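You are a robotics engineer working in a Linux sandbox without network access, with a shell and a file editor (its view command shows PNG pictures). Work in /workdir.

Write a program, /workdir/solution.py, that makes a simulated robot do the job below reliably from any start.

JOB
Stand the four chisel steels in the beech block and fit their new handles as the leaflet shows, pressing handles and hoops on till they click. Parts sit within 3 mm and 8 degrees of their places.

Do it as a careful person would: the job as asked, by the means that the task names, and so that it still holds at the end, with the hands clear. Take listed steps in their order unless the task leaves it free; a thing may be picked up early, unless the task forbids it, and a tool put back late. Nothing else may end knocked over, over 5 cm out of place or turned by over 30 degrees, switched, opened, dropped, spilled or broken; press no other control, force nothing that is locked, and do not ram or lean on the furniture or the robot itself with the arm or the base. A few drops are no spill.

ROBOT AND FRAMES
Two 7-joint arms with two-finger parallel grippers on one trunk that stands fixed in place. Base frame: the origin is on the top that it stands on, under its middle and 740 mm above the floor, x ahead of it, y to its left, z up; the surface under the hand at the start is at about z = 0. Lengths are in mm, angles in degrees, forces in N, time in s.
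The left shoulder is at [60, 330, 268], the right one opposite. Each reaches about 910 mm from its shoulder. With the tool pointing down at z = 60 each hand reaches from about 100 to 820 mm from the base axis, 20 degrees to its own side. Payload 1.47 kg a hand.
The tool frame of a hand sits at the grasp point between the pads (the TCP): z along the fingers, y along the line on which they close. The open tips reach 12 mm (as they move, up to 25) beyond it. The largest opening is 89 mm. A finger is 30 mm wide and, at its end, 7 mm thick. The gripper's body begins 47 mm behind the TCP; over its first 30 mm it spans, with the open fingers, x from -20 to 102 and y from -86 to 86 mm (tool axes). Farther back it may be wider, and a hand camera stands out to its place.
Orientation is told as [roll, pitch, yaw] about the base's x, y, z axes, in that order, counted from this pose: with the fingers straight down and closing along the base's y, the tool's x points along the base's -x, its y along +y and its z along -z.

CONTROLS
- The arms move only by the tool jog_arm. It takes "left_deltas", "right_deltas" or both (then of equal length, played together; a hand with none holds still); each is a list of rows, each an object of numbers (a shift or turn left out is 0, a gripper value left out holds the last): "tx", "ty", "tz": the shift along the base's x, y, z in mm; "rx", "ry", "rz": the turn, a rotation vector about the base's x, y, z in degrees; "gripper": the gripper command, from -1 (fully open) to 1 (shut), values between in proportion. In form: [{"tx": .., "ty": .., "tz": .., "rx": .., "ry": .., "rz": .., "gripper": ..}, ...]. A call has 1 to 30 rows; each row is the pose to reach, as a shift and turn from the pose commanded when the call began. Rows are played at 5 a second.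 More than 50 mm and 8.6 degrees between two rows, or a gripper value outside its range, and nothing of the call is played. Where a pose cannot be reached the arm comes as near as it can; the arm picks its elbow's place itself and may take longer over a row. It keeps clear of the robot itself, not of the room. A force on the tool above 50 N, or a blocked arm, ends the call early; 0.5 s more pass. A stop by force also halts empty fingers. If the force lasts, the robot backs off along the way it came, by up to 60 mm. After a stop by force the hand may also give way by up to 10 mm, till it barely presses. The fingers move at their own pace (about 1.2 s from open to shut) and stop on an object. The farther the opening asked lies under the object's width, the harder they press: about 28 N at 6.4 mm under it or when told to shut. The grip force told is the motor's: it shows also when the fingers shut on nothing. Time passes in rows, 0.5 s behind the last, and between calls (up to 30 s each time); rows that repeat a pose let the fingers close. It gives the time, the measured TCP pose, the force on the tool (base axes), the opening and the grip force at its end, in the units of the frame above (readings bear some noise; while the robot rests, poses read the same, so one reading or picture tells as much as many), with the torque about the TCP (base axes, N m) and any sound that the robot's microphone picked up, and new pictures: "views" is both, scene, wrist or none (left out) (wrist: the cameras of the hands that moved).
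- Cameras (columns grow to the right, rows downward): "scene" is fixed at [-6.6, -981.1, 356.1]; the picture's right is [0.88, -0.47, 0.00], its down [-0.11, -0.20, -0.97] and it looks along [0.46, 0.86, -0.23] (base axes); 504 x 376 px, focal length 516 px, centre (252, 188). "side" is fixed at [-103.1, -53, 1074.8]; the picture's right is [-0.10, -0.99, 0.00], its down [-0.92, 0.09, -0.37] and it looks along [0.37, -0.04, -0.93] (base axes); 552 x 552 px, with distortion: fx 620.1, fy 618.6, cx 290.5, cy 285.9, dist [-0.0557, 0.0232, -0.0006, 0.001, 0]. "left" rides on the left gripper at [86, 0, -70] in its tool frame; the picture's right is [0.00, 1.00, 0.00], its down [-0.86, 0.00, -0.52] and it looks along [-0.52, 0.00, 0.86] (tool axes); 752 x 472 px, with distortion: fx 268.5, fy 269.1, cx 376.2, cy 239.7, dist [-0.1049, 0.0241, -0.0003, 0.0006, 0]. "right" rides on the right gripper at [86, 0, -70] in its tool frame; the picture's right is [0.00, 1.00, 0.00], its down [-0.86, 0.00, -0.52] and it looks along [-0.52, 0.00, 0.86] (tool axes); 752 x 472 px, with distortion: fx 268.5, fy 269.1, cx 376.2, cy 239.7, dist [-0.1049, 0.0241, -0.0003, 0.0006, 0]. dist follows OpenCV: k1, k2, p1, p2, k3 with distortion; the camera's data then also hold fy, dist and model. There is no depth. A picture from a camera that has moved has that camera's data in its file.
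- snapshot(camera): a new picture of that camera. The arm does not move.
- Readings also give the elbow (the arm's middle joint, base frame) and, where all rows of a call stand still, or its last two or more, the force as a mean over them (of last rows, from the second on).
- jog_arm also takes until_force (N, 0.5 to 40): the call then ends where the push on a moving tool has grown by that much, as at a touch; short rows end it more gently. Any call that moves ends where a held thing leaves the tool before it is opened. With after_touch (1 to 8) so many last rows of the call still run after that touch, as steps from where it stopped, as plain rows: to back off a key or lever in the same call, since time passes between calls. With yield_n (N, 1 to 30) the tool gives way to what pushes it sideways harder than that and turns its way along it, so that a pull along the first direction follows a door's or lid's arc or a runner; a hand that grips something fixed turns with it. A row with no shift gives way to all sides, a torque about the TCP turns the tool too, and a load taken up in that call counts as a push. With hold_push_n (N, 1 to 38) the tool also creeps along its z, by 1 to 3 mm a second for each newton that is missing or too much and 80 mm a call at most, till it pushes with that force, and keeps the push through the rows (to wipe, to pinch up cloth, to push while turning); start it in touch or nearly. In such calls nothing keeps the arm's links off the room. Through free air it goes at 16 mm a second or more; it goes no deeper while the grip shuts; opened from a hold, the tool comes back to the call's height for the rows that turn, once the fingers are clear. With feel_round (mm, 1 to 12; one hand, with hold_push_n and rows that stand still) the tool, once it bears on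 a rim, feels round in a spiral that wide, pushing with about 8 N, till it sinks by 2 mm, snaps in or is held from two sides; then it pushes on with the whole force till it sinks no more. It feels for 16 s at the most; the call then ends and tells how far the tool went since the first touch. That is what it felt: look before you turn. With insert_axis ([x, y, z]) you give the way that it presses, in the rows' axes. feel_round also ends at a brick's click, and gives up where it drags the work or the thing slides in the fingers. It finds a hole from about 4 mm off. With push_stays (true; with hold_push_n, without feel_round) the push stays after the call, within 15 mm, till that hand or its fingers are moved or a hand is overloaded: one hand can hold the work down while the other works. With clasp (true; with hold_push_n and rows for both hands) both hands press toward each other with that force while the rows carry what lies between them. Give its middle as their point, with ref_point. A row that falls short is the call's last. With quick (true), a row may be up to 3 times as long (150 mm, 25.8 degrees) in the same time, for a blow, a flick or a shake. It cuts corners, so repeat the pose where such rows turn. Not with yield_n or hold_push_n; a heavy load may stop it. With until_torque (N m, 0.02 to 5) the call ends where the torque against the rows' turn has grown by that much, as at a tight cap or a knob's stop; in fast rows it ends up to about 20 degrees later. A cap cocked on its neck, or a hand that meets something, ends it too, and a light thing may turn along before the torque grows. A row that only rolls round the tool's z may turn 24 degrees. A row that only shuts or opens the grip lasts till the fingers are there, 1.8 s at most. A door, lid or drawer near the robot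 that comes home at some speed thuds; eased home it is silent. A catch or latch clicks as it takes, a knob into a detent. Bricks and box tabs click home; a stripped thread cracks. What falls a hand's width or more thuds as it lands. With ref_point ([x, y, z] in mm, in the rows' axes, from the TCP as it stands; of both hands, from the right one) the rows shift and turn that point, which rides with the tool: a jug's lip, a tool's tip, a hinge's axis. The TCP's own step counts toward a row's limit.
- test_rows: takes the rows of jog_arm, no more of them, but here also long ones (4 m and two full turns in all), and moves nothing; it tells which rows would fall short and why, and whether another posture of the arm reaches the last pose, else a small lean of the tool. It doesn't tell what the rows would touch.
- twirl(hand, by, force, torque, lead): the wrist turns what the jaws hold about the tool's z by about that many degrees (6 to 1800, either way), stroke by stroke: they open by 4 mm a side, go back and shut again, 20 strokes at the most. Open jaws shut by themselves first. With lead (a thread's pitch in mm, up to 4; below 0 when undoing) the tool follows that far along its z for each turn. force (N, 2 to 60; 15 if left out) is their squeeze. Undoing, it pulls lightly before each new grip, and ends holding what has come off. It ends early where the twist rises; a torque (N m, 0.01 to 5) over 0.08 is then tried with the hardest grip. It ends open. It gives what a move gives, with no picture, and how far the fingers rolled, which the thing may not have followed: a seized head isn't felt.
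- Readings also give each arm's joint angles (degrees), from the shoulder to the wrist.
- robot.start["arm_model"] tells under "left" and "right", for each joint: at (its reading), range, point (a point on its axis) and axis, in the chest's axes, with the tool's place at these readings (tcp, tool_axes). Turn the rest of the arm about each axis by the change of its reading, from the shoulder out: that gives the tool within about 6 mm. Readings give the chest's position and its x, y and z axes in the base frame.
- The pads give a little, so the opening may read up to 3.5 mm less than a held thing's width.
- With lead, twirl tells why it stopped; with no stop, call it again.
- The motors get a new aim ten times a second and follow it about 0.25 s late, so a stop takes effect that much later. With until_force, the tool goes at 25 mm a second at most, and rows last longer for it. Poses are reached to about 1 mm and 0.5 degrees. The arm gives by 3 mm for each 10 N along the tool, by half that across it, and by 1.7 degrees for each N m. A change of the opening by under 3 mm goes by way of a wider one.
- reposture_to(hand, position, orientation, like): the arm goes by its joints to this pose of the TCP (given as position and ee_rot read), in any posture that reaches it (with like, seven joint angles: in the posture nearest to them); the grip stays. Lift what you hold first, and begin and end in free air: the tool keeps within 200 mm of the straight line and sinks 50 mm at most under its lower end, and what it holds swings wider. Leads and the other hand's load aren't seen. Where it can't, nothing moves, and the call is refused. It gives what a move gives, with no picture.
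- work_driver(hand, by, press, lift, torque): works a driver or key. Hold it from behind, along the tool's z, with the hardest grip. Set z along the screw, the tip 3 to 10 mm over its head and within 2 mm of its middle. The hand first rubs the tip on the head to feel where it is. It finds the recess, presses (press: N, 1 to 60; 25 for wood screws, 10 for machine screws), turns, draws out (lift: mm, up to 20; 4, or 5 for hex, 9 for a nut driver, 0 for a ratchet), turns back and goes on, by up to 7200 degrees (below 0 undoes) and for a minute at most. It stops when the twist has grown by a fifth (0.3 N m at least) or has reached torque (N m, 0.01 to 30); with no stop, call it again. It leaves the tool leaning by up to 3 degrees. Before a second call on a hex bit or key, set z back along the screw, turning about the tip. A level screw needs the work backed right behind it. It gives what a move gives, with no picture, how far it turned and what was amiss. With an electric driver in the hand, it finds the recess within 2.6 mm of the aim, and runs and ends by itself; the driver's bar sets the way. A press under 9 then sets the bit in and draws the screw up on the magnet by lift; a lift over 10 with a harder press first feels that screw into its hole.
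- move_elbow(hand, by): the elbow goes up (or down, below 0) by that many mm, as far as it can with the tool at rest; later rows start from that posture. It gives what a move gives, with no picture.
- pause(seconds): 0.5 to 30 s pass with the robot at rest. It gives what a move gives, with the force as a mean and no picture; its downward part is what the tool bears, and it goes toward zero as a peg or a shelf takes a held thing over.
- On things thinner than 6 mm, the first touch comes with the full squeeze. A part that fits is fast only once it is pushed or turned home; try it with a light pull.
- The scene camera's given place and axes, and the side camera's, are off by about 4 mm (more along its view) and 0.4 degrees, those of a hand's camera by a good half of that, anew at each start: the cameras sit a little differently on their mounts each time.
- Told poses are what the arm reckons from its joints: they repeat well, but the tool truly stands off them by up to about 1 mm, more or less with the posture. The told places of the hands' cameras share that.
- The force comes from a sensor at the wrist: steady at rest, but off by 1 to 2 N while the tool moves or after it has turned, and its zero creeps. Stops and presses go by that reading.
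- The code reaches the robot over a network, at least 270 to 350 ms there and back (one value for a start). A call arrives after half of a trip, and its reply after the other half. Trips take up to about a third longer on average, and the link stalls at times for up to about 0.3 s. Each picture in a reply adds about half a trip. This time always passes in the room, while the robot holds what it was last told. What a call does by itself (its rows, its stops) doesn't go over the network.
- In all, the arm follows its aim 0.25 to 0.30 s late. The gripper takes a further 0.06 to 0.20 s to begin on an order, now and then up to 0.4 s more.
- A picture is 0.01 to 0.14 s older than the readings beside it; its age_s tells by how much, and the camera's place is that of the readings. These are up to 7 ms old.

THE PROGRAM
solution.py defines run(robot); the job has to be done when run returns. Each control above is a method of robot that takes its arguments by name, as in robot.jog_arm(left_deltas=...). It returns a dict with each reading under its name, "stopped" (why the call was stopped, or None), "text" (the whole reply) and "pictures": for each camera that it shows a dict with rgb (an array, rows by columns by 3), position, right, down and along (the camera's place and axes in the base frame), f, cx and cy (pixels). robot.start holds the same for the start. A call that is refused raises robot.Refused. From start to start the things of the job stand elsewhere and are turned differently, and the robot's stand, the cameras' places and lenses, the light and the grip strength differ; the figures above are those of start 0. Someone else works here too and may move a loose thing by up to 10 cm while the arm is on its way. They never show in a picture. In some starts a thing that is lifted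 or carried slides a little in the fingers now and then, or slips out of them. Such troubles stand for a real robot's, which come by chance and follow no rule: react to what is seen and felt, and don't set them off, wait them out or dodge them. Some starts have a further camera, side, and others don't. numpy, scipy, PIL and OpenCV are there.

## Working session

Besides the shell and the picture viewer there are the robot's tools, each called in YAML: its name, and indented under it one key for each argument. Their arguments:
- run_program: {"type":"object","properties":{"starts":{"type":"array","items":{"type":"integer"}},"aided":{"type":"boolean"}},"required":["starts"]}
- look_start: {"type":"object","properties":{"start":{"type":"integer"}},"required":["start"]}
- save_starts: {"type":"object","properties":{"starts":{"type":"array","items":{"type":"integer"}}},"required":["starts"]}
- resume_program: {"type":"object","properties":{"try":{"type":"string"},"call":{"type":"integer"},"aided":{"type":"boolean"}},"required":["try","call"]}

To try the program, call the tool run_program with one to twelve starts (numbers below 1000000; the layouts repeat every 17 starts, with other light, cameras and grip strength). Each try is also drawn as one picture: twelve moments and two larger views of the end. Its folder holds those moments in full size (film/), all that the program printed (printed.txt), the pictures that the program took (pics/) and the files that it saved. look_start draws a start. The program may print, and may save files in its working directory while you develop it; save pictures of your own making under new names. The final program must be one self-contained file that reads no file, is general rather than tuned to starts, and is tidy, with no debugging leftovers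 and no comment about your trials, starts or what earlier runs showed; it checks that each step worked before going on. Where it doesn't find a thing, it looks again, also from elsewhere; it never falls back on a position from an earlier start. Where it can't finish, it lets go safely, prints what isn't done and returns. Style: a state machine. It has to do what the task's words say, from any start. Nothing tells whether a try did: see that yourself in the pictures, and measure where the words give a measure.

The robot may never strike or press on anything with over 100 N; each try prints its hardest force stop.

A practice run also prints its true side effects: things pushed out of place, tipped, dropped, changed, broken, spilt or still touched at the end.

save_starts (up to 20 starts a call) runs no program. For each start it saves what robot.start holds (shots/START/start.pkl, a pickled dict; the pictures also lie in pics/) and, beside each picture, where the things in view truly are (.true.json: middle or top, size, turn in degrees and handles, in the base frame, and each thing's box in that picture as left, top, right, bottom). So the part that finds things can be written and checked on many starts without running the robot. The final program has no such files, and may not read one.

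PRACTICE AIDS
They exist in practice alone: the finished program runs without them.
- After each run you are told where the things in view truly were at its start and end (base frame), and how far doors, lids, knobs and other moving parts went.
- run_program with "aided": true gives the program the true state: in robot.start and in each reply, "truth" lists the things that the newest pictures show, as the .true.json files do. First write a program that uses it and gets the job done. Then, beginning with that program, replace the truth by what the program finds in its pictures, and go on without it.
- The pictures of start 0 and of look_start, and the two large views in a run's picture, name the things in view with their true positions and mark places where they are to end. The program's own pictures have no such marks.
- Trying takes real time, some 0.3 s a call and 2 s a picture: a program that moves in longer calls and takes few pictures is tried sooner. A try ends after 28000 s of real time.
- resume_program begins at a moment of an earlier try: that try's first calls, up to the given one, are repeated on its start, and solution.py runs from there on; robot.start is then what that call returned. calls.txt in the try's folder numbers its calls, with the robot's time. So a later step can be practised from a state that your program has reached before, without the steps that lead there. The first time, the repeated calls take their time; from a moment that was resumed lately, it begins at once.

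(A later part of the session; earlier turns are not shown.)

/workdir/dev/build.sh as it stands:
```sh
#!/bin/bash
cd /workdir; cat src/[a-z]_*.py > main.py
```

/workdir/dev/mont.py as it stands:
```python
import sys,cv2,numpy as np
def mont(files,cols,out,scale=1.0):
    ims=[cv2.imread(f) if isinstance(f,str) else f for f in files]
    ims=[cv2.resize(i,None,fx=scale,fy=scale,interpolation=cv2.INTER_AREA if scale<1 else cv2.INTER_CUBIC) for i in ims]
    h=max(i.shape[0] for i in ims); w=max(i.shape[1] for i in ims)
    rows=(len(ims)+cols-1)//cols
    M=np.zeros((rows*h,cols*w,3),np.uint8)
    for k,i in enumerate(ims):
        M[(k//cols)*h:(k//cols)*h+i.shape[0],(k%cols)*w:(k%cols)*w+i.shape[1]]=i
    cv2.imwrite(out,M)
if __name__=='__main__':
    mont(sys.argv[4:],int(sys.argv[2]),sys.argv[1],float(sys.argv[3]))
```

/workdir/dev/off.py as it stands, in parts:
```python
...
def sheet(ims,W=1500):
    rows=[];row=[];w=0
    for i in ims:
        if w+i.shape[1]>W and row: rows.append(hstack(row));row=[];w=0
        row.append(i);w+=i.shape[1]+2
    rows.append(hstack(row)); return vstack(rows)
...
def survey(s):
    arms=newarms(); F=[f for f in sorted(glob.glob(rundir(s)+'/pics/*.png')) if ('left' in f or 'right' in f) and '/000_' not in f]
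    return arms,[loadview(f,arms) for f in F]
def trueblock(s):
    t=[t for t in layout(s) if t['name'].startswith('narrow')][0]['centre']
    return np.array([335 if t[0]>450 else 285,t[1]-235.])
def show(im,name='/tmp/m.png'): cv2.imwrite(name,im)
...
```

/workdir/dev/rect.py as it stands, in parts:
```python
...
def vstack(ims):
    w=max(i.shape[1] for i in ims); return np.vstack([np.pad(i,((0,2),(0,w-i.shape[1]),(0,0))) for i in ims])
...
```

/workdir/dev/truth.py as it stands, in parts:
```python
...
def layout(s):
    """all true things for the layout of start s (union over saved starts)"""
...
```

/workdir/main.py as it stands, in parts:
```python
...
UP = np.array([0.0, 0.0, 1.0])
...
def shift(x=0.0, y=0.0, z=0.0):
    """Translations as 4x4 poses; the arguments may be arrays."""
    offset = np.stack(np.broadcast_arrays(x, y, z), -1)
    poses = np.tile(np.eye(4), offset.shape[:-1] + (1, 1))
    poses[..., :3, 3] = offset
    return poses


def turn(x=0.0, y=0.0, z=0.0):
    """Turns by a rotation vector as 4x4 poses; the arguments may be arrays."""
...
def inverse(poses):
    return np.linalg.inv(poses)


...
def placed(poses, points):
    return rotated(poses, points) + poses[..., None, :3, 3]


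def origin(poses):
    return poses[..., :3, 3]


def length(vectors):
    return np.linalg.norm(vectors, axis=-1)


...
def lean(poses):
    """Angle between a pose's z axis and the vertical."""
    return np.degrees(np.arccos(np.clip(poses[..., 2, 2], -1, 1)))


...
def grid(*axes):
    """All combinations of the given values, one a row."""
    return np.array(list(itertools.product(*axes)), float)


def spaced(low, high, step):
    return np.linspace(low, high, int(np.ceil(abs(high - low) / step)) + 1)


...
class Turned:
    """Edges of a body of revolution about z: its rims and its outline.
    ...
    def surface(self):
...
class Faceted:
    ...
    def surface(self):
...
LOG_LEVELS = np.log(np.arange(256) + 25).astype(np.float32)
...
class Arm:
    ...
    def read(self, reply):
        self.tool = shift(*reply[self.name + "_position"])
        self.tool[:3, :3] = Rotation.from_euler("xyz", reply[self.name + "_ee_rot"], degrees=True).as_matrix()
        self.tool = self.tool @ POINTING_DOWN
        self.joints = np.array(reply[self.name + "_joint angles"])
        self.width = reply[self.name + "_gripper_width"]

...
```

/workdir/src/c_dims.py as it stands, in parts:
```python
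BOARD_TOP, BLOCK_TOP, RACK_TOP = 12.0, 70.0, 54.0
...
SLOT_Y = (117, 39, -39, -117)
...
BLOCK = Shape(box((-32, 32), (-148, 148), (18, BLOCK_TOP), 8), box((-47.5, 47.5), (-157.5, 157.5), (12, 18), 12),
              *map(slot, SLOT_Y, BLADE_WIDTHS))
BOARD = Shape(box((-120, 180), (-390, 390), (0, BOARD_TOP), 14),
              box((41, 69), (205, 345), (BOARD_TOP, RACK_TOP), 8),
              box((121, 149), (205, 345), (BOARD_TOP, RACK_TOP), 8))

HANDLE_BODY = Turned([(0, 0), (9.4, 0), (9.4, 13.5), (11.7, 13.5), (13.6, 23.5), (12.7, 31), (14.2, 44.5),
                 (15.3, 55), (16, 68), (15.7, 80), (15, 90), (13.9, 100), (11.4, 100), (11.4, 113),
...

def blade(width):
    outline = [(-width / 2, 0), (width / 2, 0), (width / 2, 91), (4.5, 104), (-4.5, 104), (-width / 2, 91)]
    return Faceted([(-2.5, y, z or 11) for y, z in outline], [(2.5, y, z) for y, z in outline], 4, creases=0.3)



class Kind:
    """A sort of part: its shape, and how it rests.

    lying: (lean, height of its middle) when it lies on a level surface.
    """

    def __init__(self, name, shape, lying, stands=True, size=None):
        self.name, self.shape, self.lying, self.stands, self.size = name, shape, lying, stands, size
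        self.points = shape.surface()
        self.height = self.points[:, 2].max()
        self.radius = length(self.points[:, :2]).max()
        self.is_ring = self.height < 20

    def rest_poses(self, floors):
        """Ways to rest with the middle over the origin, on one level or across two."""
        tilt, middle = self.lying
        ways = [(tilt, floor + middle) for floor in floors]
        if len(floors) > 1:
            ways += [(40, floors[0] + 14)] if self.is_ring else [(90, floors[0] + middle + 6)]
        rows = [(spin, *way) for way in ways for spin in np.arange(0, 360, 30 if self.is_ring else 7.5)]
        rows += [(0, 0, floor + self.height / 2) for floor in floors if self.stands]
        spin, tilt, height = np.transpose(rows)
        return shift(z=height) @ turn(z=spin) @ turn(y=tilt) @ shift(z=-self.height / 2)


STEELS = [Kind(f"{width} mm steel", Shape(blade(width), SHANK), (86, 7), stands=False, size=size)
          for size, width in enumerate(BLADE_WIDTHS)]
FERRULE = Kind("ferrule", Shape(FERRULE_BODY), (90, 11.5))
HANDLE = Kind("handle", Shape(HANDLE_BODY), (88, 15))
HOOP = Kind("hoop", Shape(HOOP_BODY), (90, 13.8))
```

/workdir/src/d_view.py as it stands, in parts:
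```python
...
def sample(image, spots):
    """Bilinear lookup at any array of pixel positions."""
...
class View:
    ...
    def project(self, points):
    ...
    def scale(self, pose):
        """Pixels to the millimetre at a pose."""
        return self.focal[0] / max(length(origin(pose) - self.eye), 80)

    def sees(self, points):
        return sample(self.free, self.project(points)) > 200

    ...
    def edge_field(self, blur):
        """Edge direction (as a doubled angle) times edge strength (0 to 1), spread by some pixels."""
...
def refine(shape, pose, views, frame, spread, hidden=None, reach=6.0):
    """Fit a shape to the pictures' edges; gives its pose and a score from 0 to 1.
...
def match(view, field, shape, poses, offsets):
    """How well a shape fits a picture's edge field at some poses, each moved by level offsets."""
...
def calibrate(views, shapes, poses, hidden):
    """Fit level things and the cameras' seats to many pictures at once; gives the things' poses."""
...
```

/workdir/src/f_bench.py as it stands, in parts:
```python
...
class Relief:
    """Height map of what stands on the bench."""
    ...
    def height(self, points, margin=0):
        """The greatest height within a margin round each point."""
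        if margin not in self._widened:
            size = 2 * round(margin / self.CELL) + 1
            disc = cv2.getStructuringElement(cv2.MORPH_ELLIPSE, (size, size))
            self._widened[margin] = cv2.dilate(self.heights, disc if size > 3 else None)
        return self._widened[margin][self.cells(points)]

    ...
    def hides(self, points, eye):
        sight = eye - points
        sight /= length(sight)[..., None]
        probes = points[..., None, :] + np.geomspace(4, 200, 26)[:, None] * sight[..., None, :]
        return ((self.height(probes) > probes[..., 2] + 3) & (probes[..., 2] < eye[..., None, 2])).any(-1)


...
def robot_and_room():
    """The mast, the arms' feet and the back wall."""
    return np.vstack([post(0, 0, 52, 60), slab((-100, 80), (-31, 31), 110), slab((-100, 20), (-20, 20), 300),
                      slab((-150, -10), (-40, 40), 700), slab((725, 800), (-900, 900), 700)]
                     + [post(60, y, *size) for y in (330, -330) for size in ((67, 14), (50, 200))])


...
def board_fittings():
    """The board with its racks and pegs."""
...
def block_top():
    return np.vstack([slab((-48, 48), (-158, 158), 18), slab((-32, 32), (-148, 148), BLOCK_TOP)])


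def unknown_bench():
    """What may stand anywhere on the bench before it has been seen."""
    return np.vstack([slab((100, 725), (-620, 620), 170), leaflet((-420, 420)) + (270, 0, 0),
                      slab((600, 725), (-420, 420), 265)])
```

View /tmp/m.png

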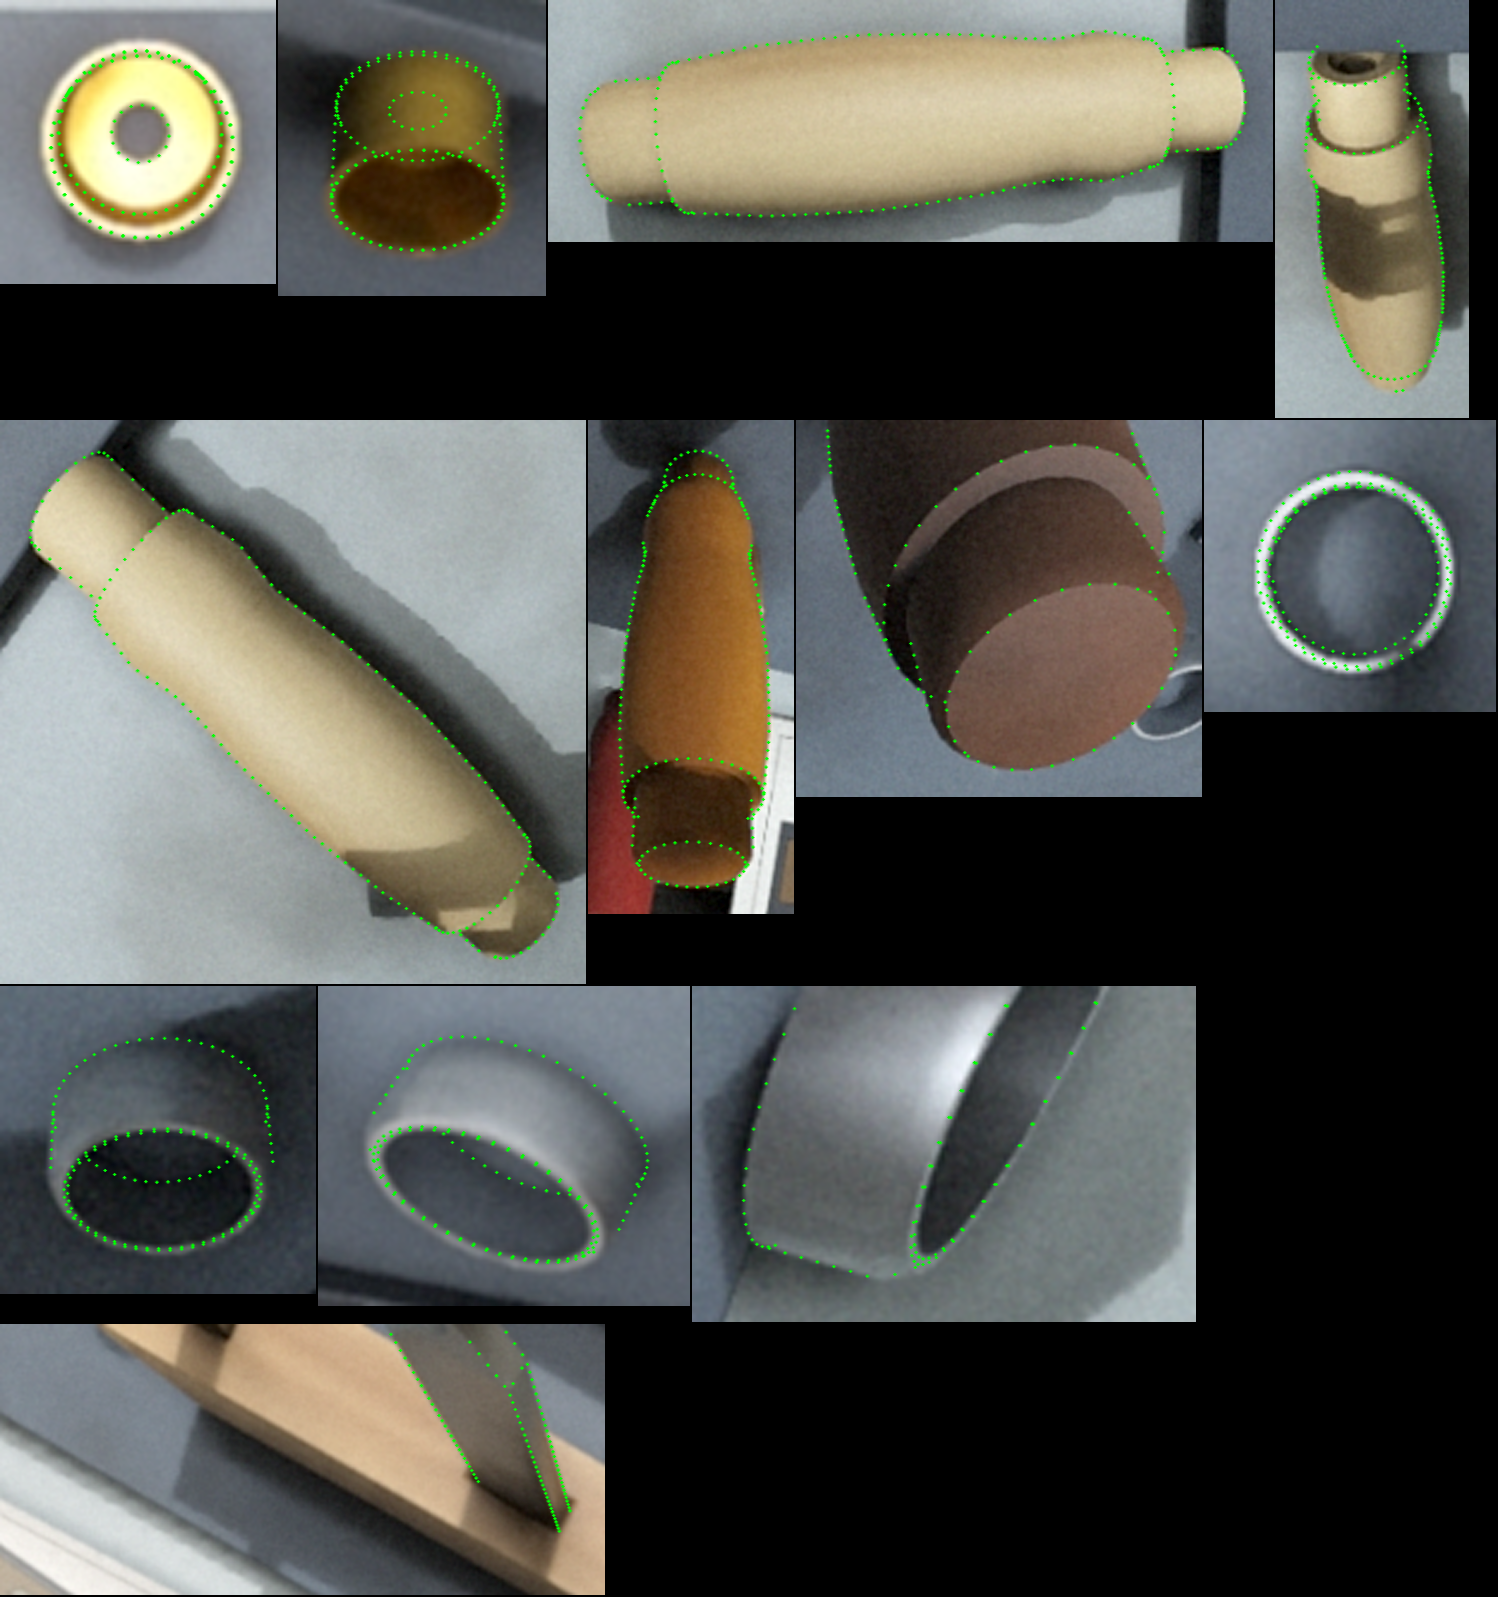

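```bash
cd /workdir; python3 - <<'E'
s=open('/workdir/src/c_dims.py').read()
a=s.index("HANDLE_BODY = Turned"); b=s.index("def blade")
s=s[:a]+'''HANDLE_BODY = Turned([(0, 0), (9.4, 0), (9.4, 14.4), (11.9, 14.4), (13.9, 23.5), (12.7, 32), (14.4, 46),
                      (15.3, 57), (15.8, 68), (15.3, 85), (13.6, 100), (11.2, 100), (11.2, 112),
                      (9.8, 114.5), (0, 114.5)], {1: 1, 3: 0.5, 10: 1, 13: 1}, 4)
HOOP_BODY = Turned([(12.8, 0), (13.8, 0), (13.8, 10), (12.7, 12.6), (11.5, 12.6), (11.5, 1.5)],
                   {1: 1, 3: 0.7, 4: 1, 5: 0.5}, 3.5)
FERRULE_BODY = Turned([(3.9, 0), (11.5, 0), (11.5, 16), (10, 16), (10, 1.5), (3.9, 1.5)],
                      {1: 1, 2: 1, 3: 1, 4: 0.4, 5: 1}, 3)
SHANK = Turned([(0, 104), (4.5, 104), (9.4, 108.7), (9.4, 112), (3.3, 112), (3.3, 141.5), (1.3, 144),
                (0, 144)], {2: 0.7, 3: 1, 5: 0.5}, 3)


'''+s[b:]
s=s.replace('''    lying: (lean, height of its middle) when it lies on a level surface.
    """

    def __init__(self, name, shape, lying, stands=True, size=None):
        self.name, self.shape, self.lying, self.stands, self.size = name, shape, lying, stands, size
''','''    lying: (lean, height of its middle) when it lies on a level surface.
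    warmth: the range in which the log of its red over its blue lies.
    """

    def __init__(self, name, shape, lying, warmth, size=None):
        self.name, self.shape, self.lying, self.warmth, self.size = name, shape, lying, warmth, size
        self.is_steel = size is not None
''').replace("for floor in floors if self.stands]","for floor in floors if not self.is_steel]")
s=s.replace("(86, 7), stands=False, size=size)","(86, 7), (-9, 0.2), size)").replace("(90, 11.5))","(90, 11.5), (0.2, 9))").replace("(88, 15))","(88, 15), (0.12, 9))").replace("(90, 13.8))","(90, 13.8), (-9, 0.2))")
s+='''

class Part:
    """One loose or fitted part, with its pose as last seen and how well it was seen."""

    def __init__(self, kind, pose, score=0.0):
        self.kind, self.pose, self.score = kind, pose, score
        self.size = kind.size
        self.colours = []

    @property
    def middle(self):
        return placed(self.pose, self.kind.height / 2 * UP[None])[0]

    @property
    def points(self):
        return placed(self.pose, self.kind.points)

    @property
    def upright(self):
        return lean(self.pose) < 10

    def turned_over(self):
        """The pose most easily mistaken for this one."""
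        half = self.kind.height / 2
        return self.pose @ (turn(z=180) if self.kind.is_steel else shift(z=half) @ turn(y=180) @ shift(z=-half))

    def colour(self, views):
        """Median log colour in the pictures that show it."""
        points = self.points[::7]
        levels = [LOG_LEVELS[sample(view.rgb, view.project(points[view.sees(points)]))]
                  for view in views if view.sees(points).any()]
        return np.median(np.vstack(levels), axis=0) if levels else np.zeros(3)
'''
open('/workdir/src/c_dims.py','w').write(s)
E
cat >> src/f_bench.py <<'E'


class Bench:
    """What is known of the bench: the block, the board and the parts, and how to find them in pictures."""

    TILE = 48

    def __init__(self):
        self.room = Relief(robot_and_room())
        self.fixed = Relief(unknown_bench(), self.room)
        self.block = self.board = None
        self.parts = []

    def relief(self, without=()):
        points = [part.points for part in self.parts if part not in without]
        return Relief(np.vstack(points + [np.zeros((0, 3))]), self.fixed)

    def settle(self, block, board):
        self.block, self.board = block, board
        self.fixed = Relief(np.vstack([placed(board, board_fittings()), placed(block, block_top())]), self.room)

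    def floor(self, points):
        local = placed(inverse(self.board), points)
        return BOARD_TOP * (np.abs(local[..., :2] - (30, 0)) < (150, 390)).all(-1)

    def tile_offsets(self, step):
        return grid(*[np.arange(0, self.TILE, step) - (self.TILE - step) / 2] * 2)

    def find_block(self, views):
        """Find the block and the board, and calibrate the cameras on them; gives a score."""
        offsets, best, pose = self.tile_offsets(4), -1, None
        fields = {view: view.edge_field(3) for view in views}
        for x, y in grid(np.arange(200, 450, self.TILE), np.arange(-288, 289, self.TILE)):
            poses = shift(x, y) @ turn(z=spaced(-15, 15, 2.5))
            seeing = sorted(views, key=lambda view: -view.sees(placed(poses[6], grid([0], SLOT_Y, [70]))).sum())
            scores = sum(match(view, fields[view], BLOCK, poses, offsets) for view in seeing[:3])
            if scores.max() > best:
                best, (index, offset) = scores.max(), np.unravel_index(scores.argmax(), scores.shape)
                pose = shift(*offsets[offset]) @ poses[index]
        self.settle(pose, pose)
        self.settle(*calibrate(views, [BLOCK, BOARD], [pose, pose], self.fixed.hides))
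        return refine(BLOCK, self.block, views, self.block, [0.1] * 6, self.fixed.hides, 1)[1]

    def best_views(self, part, views, relief, count=4):
        points = part.points[::29]
        worth = [np.mean(view.sees(points) & ~relief.hides(points, view.eye)) * view.scale(part.pose) ** 2
                 for view in views]
        return [views[index] for index in np.argsort(worth)[::-1][:count] if worth[index] > 0]

    def fit(self, part, views, relief, reach=6.0):
        """Correct a loose part's pose, and which way round it is, from pictures."""
        frame, fits = shift(*part.middle), []
        for pose in (part.pose, part.turned_over()):
            spread = [4, 4, 4] + [12 if part.kind.is_ring else 5] * 3
            pose, score = refine(part.kind.shape, pose, views, frame, spread, relief.hides, reach)
            off_level = min(lean(pose), 180 - lean(pose))
            if part.kind.is_ring and off_level < 12:
                middle = Part(part.kind, pose).middle
                pose = shift(*middle) @ turn(y=180 * (lean(pose) > 90)) @ shift(z=-part.kind.height / 2)
                pose, score = refine(part.kind.shape, pose, views, frame, [2, 2, 2, 0.01, 0.01, 0.01],
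                                     relief.hides, 2)
            fits.append((pose, score))
        part.pose, part.score = max(fits, key=lambda fit: fit[1])

    def search(self, kinds, views, xs, ys):
        """Likely parts of some kinds in an area, the likeliest first."""
        tiles = grid(*(np.arange(low, high + self.TILE, self.TILE) for low, high in (xs, ys)))
        fields = {view: view.edge_field(1.3) for view in views}
        for view, (shape, pose) in itertools.product(views, ((BLOCK, self.block), (BOARD, self.board))):
            pass
        return tiles
E
python3 - <<'E'
s=open('/workdir/src/f_bench.py').read()
a=s.index("    def search(self")
s=s[:a]+'''    def glance(self, views, fields, tile):
        """The views that show a tile best, their weights, and the edges and warmth that they show there."""
        spots = np.c_[tile + self.tile_offsets(3), np.zeros(256)]
        spots[:, 2] = self.floor(spots) + 8
        weights = np.array([view.sees(spots) * (300 / length(spots - view.eye)) ** 4 for view in views])
        order = np.argsort(-weights.mean(1))[:6]
        weights = np.array([weights[index] * ~self.fixed.hides(spots, views[index].eye) for index in order])
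        best = np.argsort(-weights.mean(1))[:4]
        views, weights = [views[index] for index in order[best]], weights[best]
        weights *= (self.fixed.height(spots) < 30) / (weights.sum(0) + 0.1)
        edges, warmth = 0, 0
        for view, weight in zip(views, weights):
            pixels = view.project(spots)
            levels = LOG_LEVELS[sample(view.rgb, pixels)]
            edges += weight * length(sample(fields[view], pixels))
            warmth += weight * (levels[:, 0] - levels[:, 2])
        return views, weights, edges, warmth

    def search(self, kinds, views, xs, ys):
        """Likely parts of some kinds in an area, the likeliest first."""
        axes = [np.arange(low, high + self.TILE, self.TILE) for low, high in (xs, ys)]
        fields = {view: view.edge_field(1.3) for view in views}
        glances = [self.glance(views, fields, tile) for tile in grid(*axes)]
        edges, warmth = (np.block([[glances[row * len(axes[1]) + column][item].reshape(16, 16)
                                    for column in range(len(axes[1]))] for row in range(len(axes[0]))])
                         for item in (2, 3))
        self.debug = edges, warmth
'''
open('/workdir/src/f_bench.py','w').write(s)
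E
bash dev/build.sh; cd dev; cat > t_gate.py <<'E'
from off import *
ims=[]
for s in range(34,51):
    arms,V=survey(s); B=Bench(); t=time.time(); sc=B.find_block(V); t1=time.time()-t
    B.search([],V,(0,620),(-576,576)); e,w=B.debug
    eb=cv2.blur(e,(13,13)); wb=cv2.blur(w,(5,5)); out={}
    for x in layout(s):
        if 'beech' in x['name'] or x['centre'][2]>80: continue
        i,j=((np.array(x['centre'][:2])-(0,-576)+22.5)/3).round().astype(int)
        out.setdefault(x['name'].split()[-1],[]).append((eb[i,j],wb[i,j]))
    print(s,'%.2f'%sc,origin(B.block)-[*trueblock(s),0],'%.1f %.1f'%(t1,time.time()-t),'pct',np.percentile(eb,[50,70,85]),*['%s e%.2f w%.2f..%.2f'%(k[:3],min(a for a,b in v),min(b for a,b in v),max(b for a,b in v)) for k,v in out.items()])
    if s in(34,47,50): ims+=[cv2.resize(np.uint8(np.clip(np.dstack([e*500]*3),0,255)),None,fx=1.8,fy=1.8),cv2.resize(np.uint8(np.clip(np.dstack([128+w*200]*3),0,255)),None,fx=1.8,fy=1.8)]
show(sheet(ims))
E
python3 t_gate.py
```

```text
34 0.80 [-1.6   0.98  0.11] 2.3 3.5 pct [0.11 0.2  0.3 ] fer e0.45 w0.54..0.77 han e0.46 w0.27..0.84 hoo e0.49 w-0.09..-0.00 ste e0.31 w0.04..0.04
35 0.89 [-0.07  0.57 -0.69] 2.3 3.5 pct [0.12 0.19 0.27] fer e0.46 w0.47..0.82 han e0.40 w0.34..0.79 hoo e0.43 w-0.11..-0.03 ste e0.27 w0.01..0.01
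36 0.89 [ 0.48  0.27 -0.03] 2.4 3.6 pct [0.11 0.19 0.28] fer e0.48 w0.45..0.92 han e0.36 w0.24..0.68 hoo e0.40 w-0.23..0.05 ste e0.23 w0.05..0.05
37 0.80 [ 0.14 -0.49  0.17] 2.4 3.6 pct [0.11 0.2  0.29] fer e0.50 w0.67..0.85 han e0.42 w0.19..0.64 hoo e0.44 w-0.20..-0.12 ste e0.26 w-0.00..-0.00
38 0.87 [-0.62  0.06 -0.28] 2.4 3.7 pct [0.11 0.19 0.29] fer e0.47 w0.83..0.91 han e0.46 w0.30..0.70 hoo e0.50 w-0.07..0.01 ste e0.35 w0.03..0.03
39 0.81 [ 0.47 -0.35  0.15] 2.5 3.9 pct [0.11 0.21 0.3 ] fer e0.45 w0.44..0.80 han e0.46 w0.32..0.86 hoo e0.35 w-0.03..0.03 ste e0.22 w0.01..0.01
40 0.86 [-0.11  0.08 -0.35] 2.5 3.8 pct [0.11 0.2  0.28] fer e0.45 w0.51..0.89 han e0.48 w0.32..0.85 hoo e0.45 w-0.07..0.00 ste e0.19 w0.01..0.01
41 0.85 [-0.75  0.43 -0.13] 2.5 3.8 pct [0.11 0.19 0.29] fer e0.43 w0.49..0.89 han e0.44 w0.26..0.71 hoo e0.43 w-0.11..0.09 ste e0.33 w0.00..0.00
42 0.88 [ 0.5  -0.25  0.17] 2.5 3.9 pct [0.1  0.18 0.27] fer e0.52 w0.67..0.87 han e0.38 w0.30..0.93 hoo e0.43 w-0.06..0.03 ste e0.25 w0.03..0.03
43 0.79 [-0.42  1.15 -0.06] 2.4 3.7 pct [0.11 0.18 0.26] fer e0.44 w0.44..0.71 han e0.44 w0.11..0.66 hoo e0.40 w-0.21..-0.07 ste e0.23 w-0.04..-0.04
44 0.88 [ 0.04 -0.02 -0.12] 2.6 3.9 pct [0.12 0.2  0.29] fer e0.51 w0.52..0.90 han e0.44 w0.29..0.75 hoo e0.37 w-0.07..-0.00 ste e0.29 w0.05..0.05
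45 0.79 [-0.61 -0.31  0.48] 2.6 4.0 pct [0.1  0.19 0.28] fer e0.45 w0.46..0.88 han e0.48 w0.16..0.78 hoo e0.47 w-0.16..-0.09 ste e0.24 w0.03..0.03
46 0.88 [-0.33 -1.21 -0.2 ] 2.5 3.9 pct [0.1  0.18 0.26] fer e0.45 w0.53..0.86 han e0.45 w0.26..0.74 hoo e0.41 w-0.11..-0.00 ste e0.26 w-0.02..-0.02
47 0.89 [ 0.21 -0.52 -0.06] 2.6 3.9 pct [0.11 0.19 0.28] fer e0.47 w0.62..0.97 han e0.48 w0.25..0.78 hoo e0.47 w-0.11..0.00 ste e0.26 w0.01..0.01
48 0.81 [ 0.85  0.08 -0.32] 2.7 4.0 pct [0.12 0.22 0.31] fer e0.46 w0.67..0.91 han e0.36 w0.19..0.72 hoo e0.40 w-0.14..-0.07 ste e0.17 w0.00..0.00
49 0.85 [-0.33  0.49  0.11] 2.6 4.0 pct [0.12 0.2  0.29] fer e0.45 w0.56..0.67 han e0.45 w0.36..0.68 hoo e0.42 w-0.07..-0.01 ste e0.29 w0.08..0.08
50 0.87 [ 0.11 -0.15  0.19] 2.4 3.8 pct [0.12 0.2  0.29] fer e0.45 w0.54..0.84 han e0.42 w0.32..1.02 hoo e0.44 w-0.09..0.02 ste e0.24 w0.00..0.00
```

View /tmp/m.png

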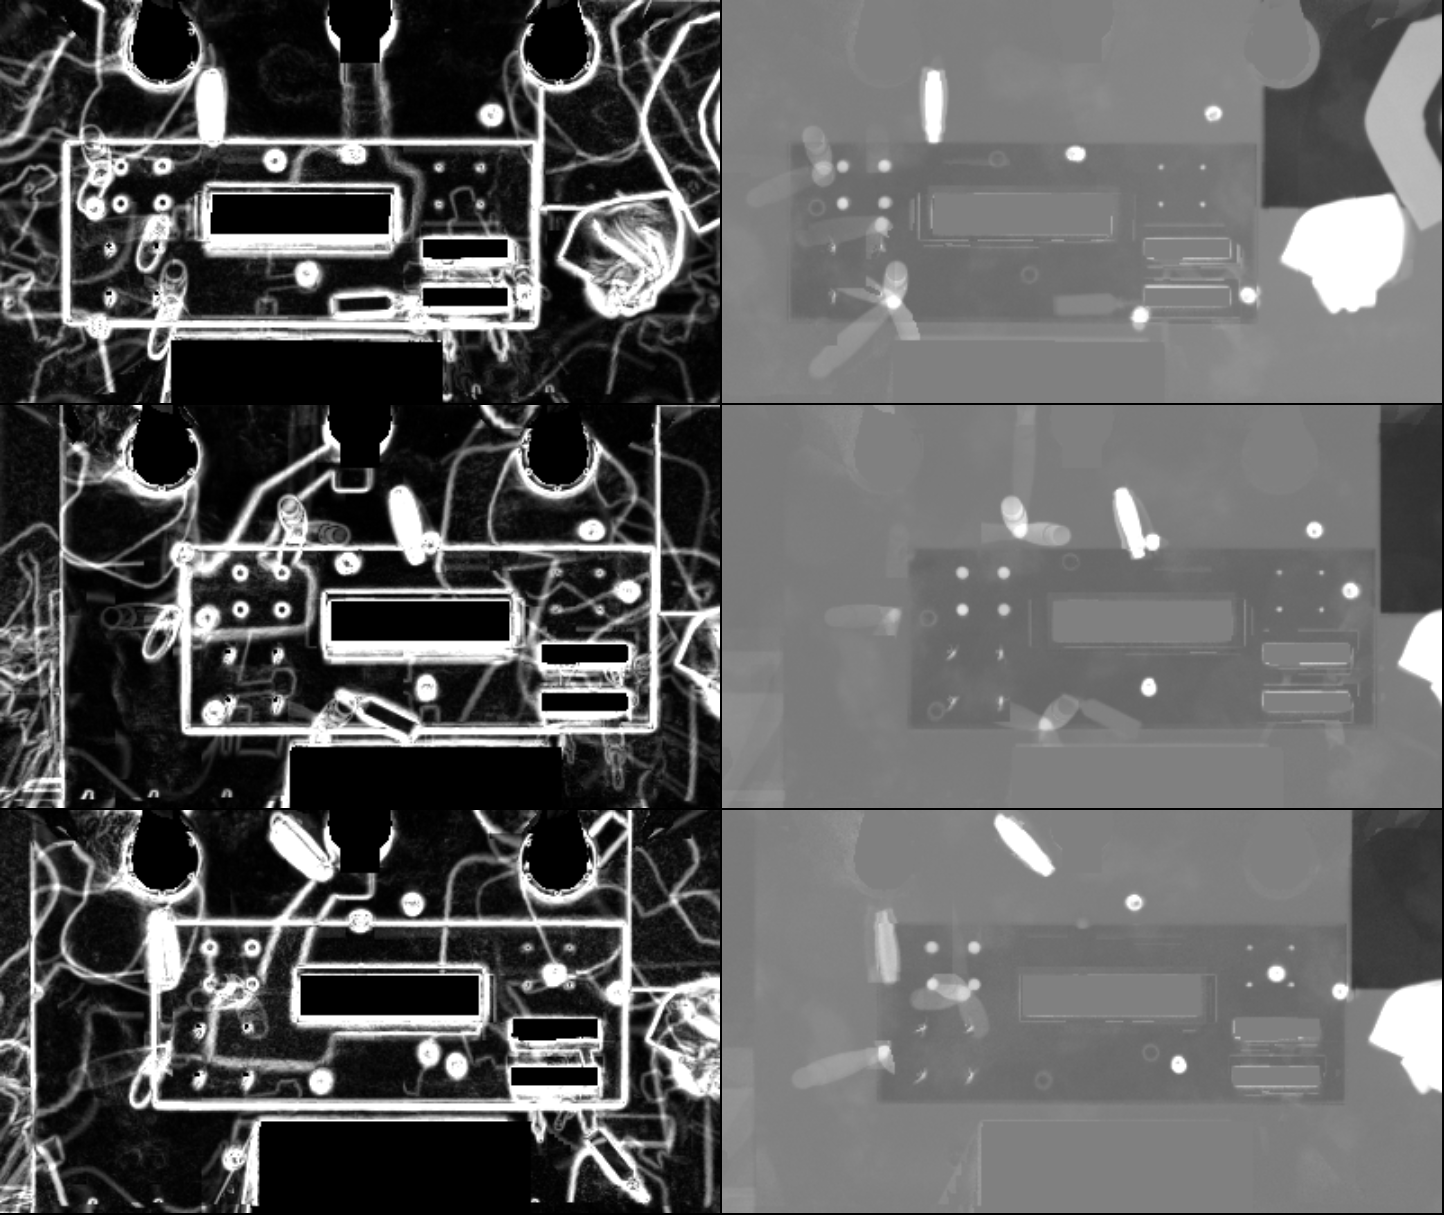

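```bash
cd /workdir; python3 - <<'E'
s=open('/workdir/src/f_bench.py').read()
a=s.index("        self.debug = edges, warmth")
s=s[:a]+'''        edges, warmth, found = cv2.blur(edges, (13, 13)), cv2.blur(warmth, (5, 5)), []
        for kind in kinds:
            promising = (edges > (0.13 if kind.is_steel else 0.26)) & kind.has_warmth(warmth)
            promising = promising.reshape(len(axes[0]), 16, len(axes[1]), 16).swapaxes(1, 2).reshape(-1, 256)
            hits = []
            for tile, glance, cells in zip(grid(*axes), glances, promising):
                if cells.any():
                    hits += self.scan(kind, tile, *glance[:2], fields, cells)
            for part in distinct(hits, 12)[:14]:
                seeing = self.best_views(part, views, self.fixed)
                if seeing:
                    self.fit(part, seeing, self.fixed)
                    colour = part.colour(seeing)
                    if kind.has_warmth(colour[0] - colour[2]):
                        found.append(part)
        return distinct(found, 12)

    def scan(self, kind, tile, views, weights, fields, cells):
        """The best matches of a kind in some cells of a tile."""
        reach = (kind.height + self.TILE) / 2 + 6
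        floors = np.unique(self.floor(np.c_[tile + grid(*[(-reach, 0, reach)] * 2), np.zeros(9)]))
        poses, offsets = shift(*tile) @ kind.rest_poses(floors), self.tile_offsets(3)[cells]
        scores = np.zeros((len(poses), len(offsets)))
        for view, weight in zip(views, weights[:, cells]):
            if weight.max() > 0.12:
                scores += weight * match(view, fields[view], kind.shape, poses, offsets)
        best = np.argsort(-scores.max(0))[:40]
        return distinct([Part(kind, shift(*offsets[cell]) @ poses[scores[:, cell].argmax()], scores[:, cell].max())
                         for cell in best], 12)


def distinct(parts, distance):
    """The parts by falling score, without those that lie near a better one."""
    kept = []
    for part in sorted(parts, key=lambda part: -part.score):
        if all(length(part.middle - other.middle) > distance for other in kept):
            kept.append(part)
    return kept
'''
open('/workdir/src/f_bench.py','w').write(s)
s=open('/workdir/src/c_dims.py').read()
s=s.replace('''    def rest_poses(self, floors):''','''    def has_warmth(self, warmth):
        return (self.warmth[0] < warmth) & (warmth < self.warmth[1])

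    def rest_poses(self, floors):''').replace("(88, 15), (0.12, 9)","(88, 15), (0.03, 9)")
open('/workdir/src/c_dims.py','w').write(s)
E
bash dev/build.sh; cd dev; cat > t_find.py <<'E'
from off import *
for s in map(int,sys.argv[1:]):
    arms,V=survey(s); B=Bench(); B.find_block(V); L=layout(s); t=time.time()
    P=B.search([FERRULE,HOOP,HANDLE,STEELS[3]],V,(0,620),(-576,576))
    print(s,'%.1fs'%(time.time()-t))
    for kind,nm in((FERRULE,'ferrule'),(HOOP,'hoop'),(HANDLE,'handle'),(STEELS[3],'broadest')):
        T=[x for x in L if nm in x['name']]; C=np.array([x['centre'] for x in T]); o=[]; hit=set()
        for p in [p for p in P if p.kind is kind][:7]:
            d=length(C-p.middle); j=d.argmin()
            if d[j]<12: hit.add(j); o.append('%.2f*'%p.score+('(%d)'%d[j] if d[j]>3 else '')+('[%d/%d]'%(lean(p.pose),T[j]['tilt']) if abs(lean(p.pose)-T[j]['tilt'])>4 else ''))
            elif len(o)<len(T)+2: o.append('%.2f@%d,%d'%(p.score,*p.middle[:2]))
        print('   ',nm[:4],*o,*['MISS%s'%T[j]['centre'] for j in range(len(T)) if j not in hit])
E
(python3 t_find.py 34 35 36 37 38 39 40 41 42 > /tmp/o1 & python3 t_find.py 43 44 45 46 47 48 49 50 > /tmp/o2; wait); cat /tmp/o1 /tmp/o2
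```

```text
34 38.3s
    ferr 0.65* 0.64* 0.58* 0.56@501,96 0.55* 0.36@106,-250
    hoop 0.74* 0.74* 0.68* 0.57*(3) 0.50@510,162 0.42@509,29
    hand 0.68* 0.67* 0.65*(3) 0.53*(3) 0.39@484,6 0.39@143,-246
    broa 0.61* 0.40@501,116 0.40@502,194
35 38.3s
    ferr 0.80* 0.71* 0.68* 0.64* 0.34@127,-8 0.24@457,-136
    hoop 0.82* 0.80* 0.78* 0.73* 0.45@325,73 0.45@328,34
    hand 0.68* 0.67* 0.61* 0.53* 0.41@435,411 0.39@436,425
    broa 0.71* 0.54@252,218 0.54@253,236
36 36.5s
    ferr 0.78* 0.77* 0.77* 0.72* 0.35@387,548 0.26@470,-264
    hoop 0.86* 0.80* 0.62* 0.62* 0.51@453,385 0.41@508,273
    hand 0.73* 0.69* 0.68* 0.66* 0.43@460,-460 0.40@566,-252
    broa 0.54@500,278 0.52@303,-43 0.51@499,266 MISS[506.0, 377.0, 17.0]
37 35.2s
    ferr 0.78* 0.78* 0.77* 0.63* 0.55@488,108 0.33@351,504
    hoop 0.66* 0.65* 0.61* 0.55*[0/180] 0.53@509,112 0.41@222,143
    hand 0.63* 0.57* 0.51* 0.44* 0.40*(11) 0.31@404,238
    broa 0.73* 0.58@275,52 0.55@303,-36
38 38.5s
    ferr 0.77* 0.75* 0.73* 0.72* 0.45@235,261 0.34@221,-34
    hoop 0.82* 0.78* 0.74* 0.54@75,393 0.46@509,-112 0.44@511,-84 MISS[252.0, -397.0, 14.0]
    hand 0.78* 0.72* 0.68* 0.63* 0.38@534,31 0.35@538,75
    broa 0.68* 0.52@498,278 0.45@371,74
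39 38.8s
    ferr 0.77* 0.68* 0.62* 0.62* 0.54@642,-356 0.42@630,-351
    hoop 0.69*[179/0] 0.68* 0.59* 0.56* 0.45@510,157 0.44@514,-116
    hand 0.61* 0.58* 0.56* 0.45* 0.36@531,-167 0.34@531,-120
    broa 0.74* 0.57@275,-4 0.54@303,-51
40 38.4s
    ferr 0.81* 0.79* 0.78* 0.77* 0.54@244,197 0.38@353,505
    hoop 0.81* 0.78* 0.76* 0.73*[0/180] 0.53@509,-106 0.53@509,110
    hand 0.78* 0.74* 0.72* 0.71* 0.42@535,164 0.42@500,293
    broa 0.75* 0.52@500,278 0.46@501,265
41 35.7s
    ferr 0.72* 0.70* 0.68* 0.57* 0.40@460,-179 0.31@481,-246
    hoop 0.77* 0.74* 0.68* 0.53@529,-107 0.52@538,-67 0.50@509,72 MISS[208.0, -309.0, 14.0]
    hand 0.74* 0.71* 0.70* 0.66* 0.45@529,-95 0.43@533,74 0.31*(11)
    broa 0.63* 0.48@301,-44 0.46@498,178
42 36.9s
    ferr 0.80* 0.80* 0.79* 0.74* 0.60@201,384 0.57@342,416
    hoop 0.88* 0.84* 0.79* 0.43@325,166 0.40@325,122 0.34@325,145 MISS[216.0, -348.0, 14.0]
    hand 0.79* 0.77* 0.75* 0.74* 0.40@483,22 0.40@434,315
    broa 0.63* 0.48@621,-168 0.45@452,294
43 35.3s
    ferr 0.61* 0.59* 0.57* 0.55* 0.36@325,-48 0.34@448,136
    hoop 0.84* 0.73* 0.72* 0.65* 0.48@621,-100 0.47@595,-102
    hand 0.71* 0.70* 0.68* 0.63* 0.27@421,136 0.26@537,193
    broa 0.63* 0.51@501,435 0.50@501,420
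44 38.6s
    ferr 0.79* 0.79* 0.76* 0.67* 0.32@397,458 0.31@537,-420
    hoop 0.81* 0.78* 0.78* 0.71* 0.49@316,52 0.41@510,87
    hand 0.72* 0.72* 0.70* 0.68* 0.44@530,-165 0.40@530,-72
    broa 0.55@498,178 0.45@371,-186 0.43@372,-14 MISS[457.0, 272.0, 19.0]
45 36.9s
    ferr 0.72* 0.69* 0.61* 0.50* 0.32@136,12 0.30@351,440
    hoop 0.74* 0.72* 0.72* 0.70* 0.44@327,83 0.43@327,-74
    hand 0.65* 0.64* 0.64* 0.61* 0.33@481,161 0.31@434,286
    broa 0.62* 0.47@252,51 0.45@251,86
46 33.0s
    ferr 0.74* 0.73* 0.70* 0.64* 0.32@455,591 0.30@167,-180
    hoop 0.81* 0.77* 0.72* 0.65* 0.60@229,-82 0.46@340,251
    hand 0.78* 0.77* 0.67* 0.65* 0.49@160,-180 0.32@531,78 0.28*(11)
    broa 0.73* 0.58@413,274 0.50@421,261
47 36.4s
    ferr 0.78* 0.76* 0.73* 0.61* 0.46@454,112 0.34@456,597
    hoop 0.80* 0.76* 0.75* 0.60* 0.51@315,-52 0.49@339,253
    hand 0.77* 0.71* 0.67* 0.56* 0.30*(11) 0.29@164,76
    broa 0.66* 0.61@302,51 0.56@499,377
48 39.3s
    ferr 0.76* 0.76* 0.67* 0.60* 0.43@279,341 0.30@390,421
    hoop 0.78* 0.76* 0.74* 0.72* 0.44@244,-295 0.44@326,-44
    hand 0.70* 0.70* 0.70* 0.66* 0.41@435,115 0.39@435,132
    broa 0.71* 0.43@451,111 0.42@481,-105
49 39.0s
    ferr 0.83* 0.77* 0.76* 0.69* 0.46@618,-493 0.39@402,518
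    hoop 0.78* 0.75* 0.75* 0.72* 0.53@486,199 0.50@509,76
    hand 0.70* 0.66* 0.65* 0.63* 0.50@584,-500 0.48@602,-499
    broa 0.59@302,-45 0.52@500,228 0.46@499,216 MISS[318.0, 277.0, 21.0]
50 38.9s
    ferr 0.80* 0.79* 0.78* 0.69* 0.35@376,-331 0.35@76,-64
    hoop 0.81* 0.78* 0.71* 0.62* 0.47@325,-55 0.45@326,154
    hand 0.70* 0.68* 0.68* 0.62* 0.45@205,-327 0.40@220,-325
    broa 0.70* 0.46@480,98 0.44@623,-177
```

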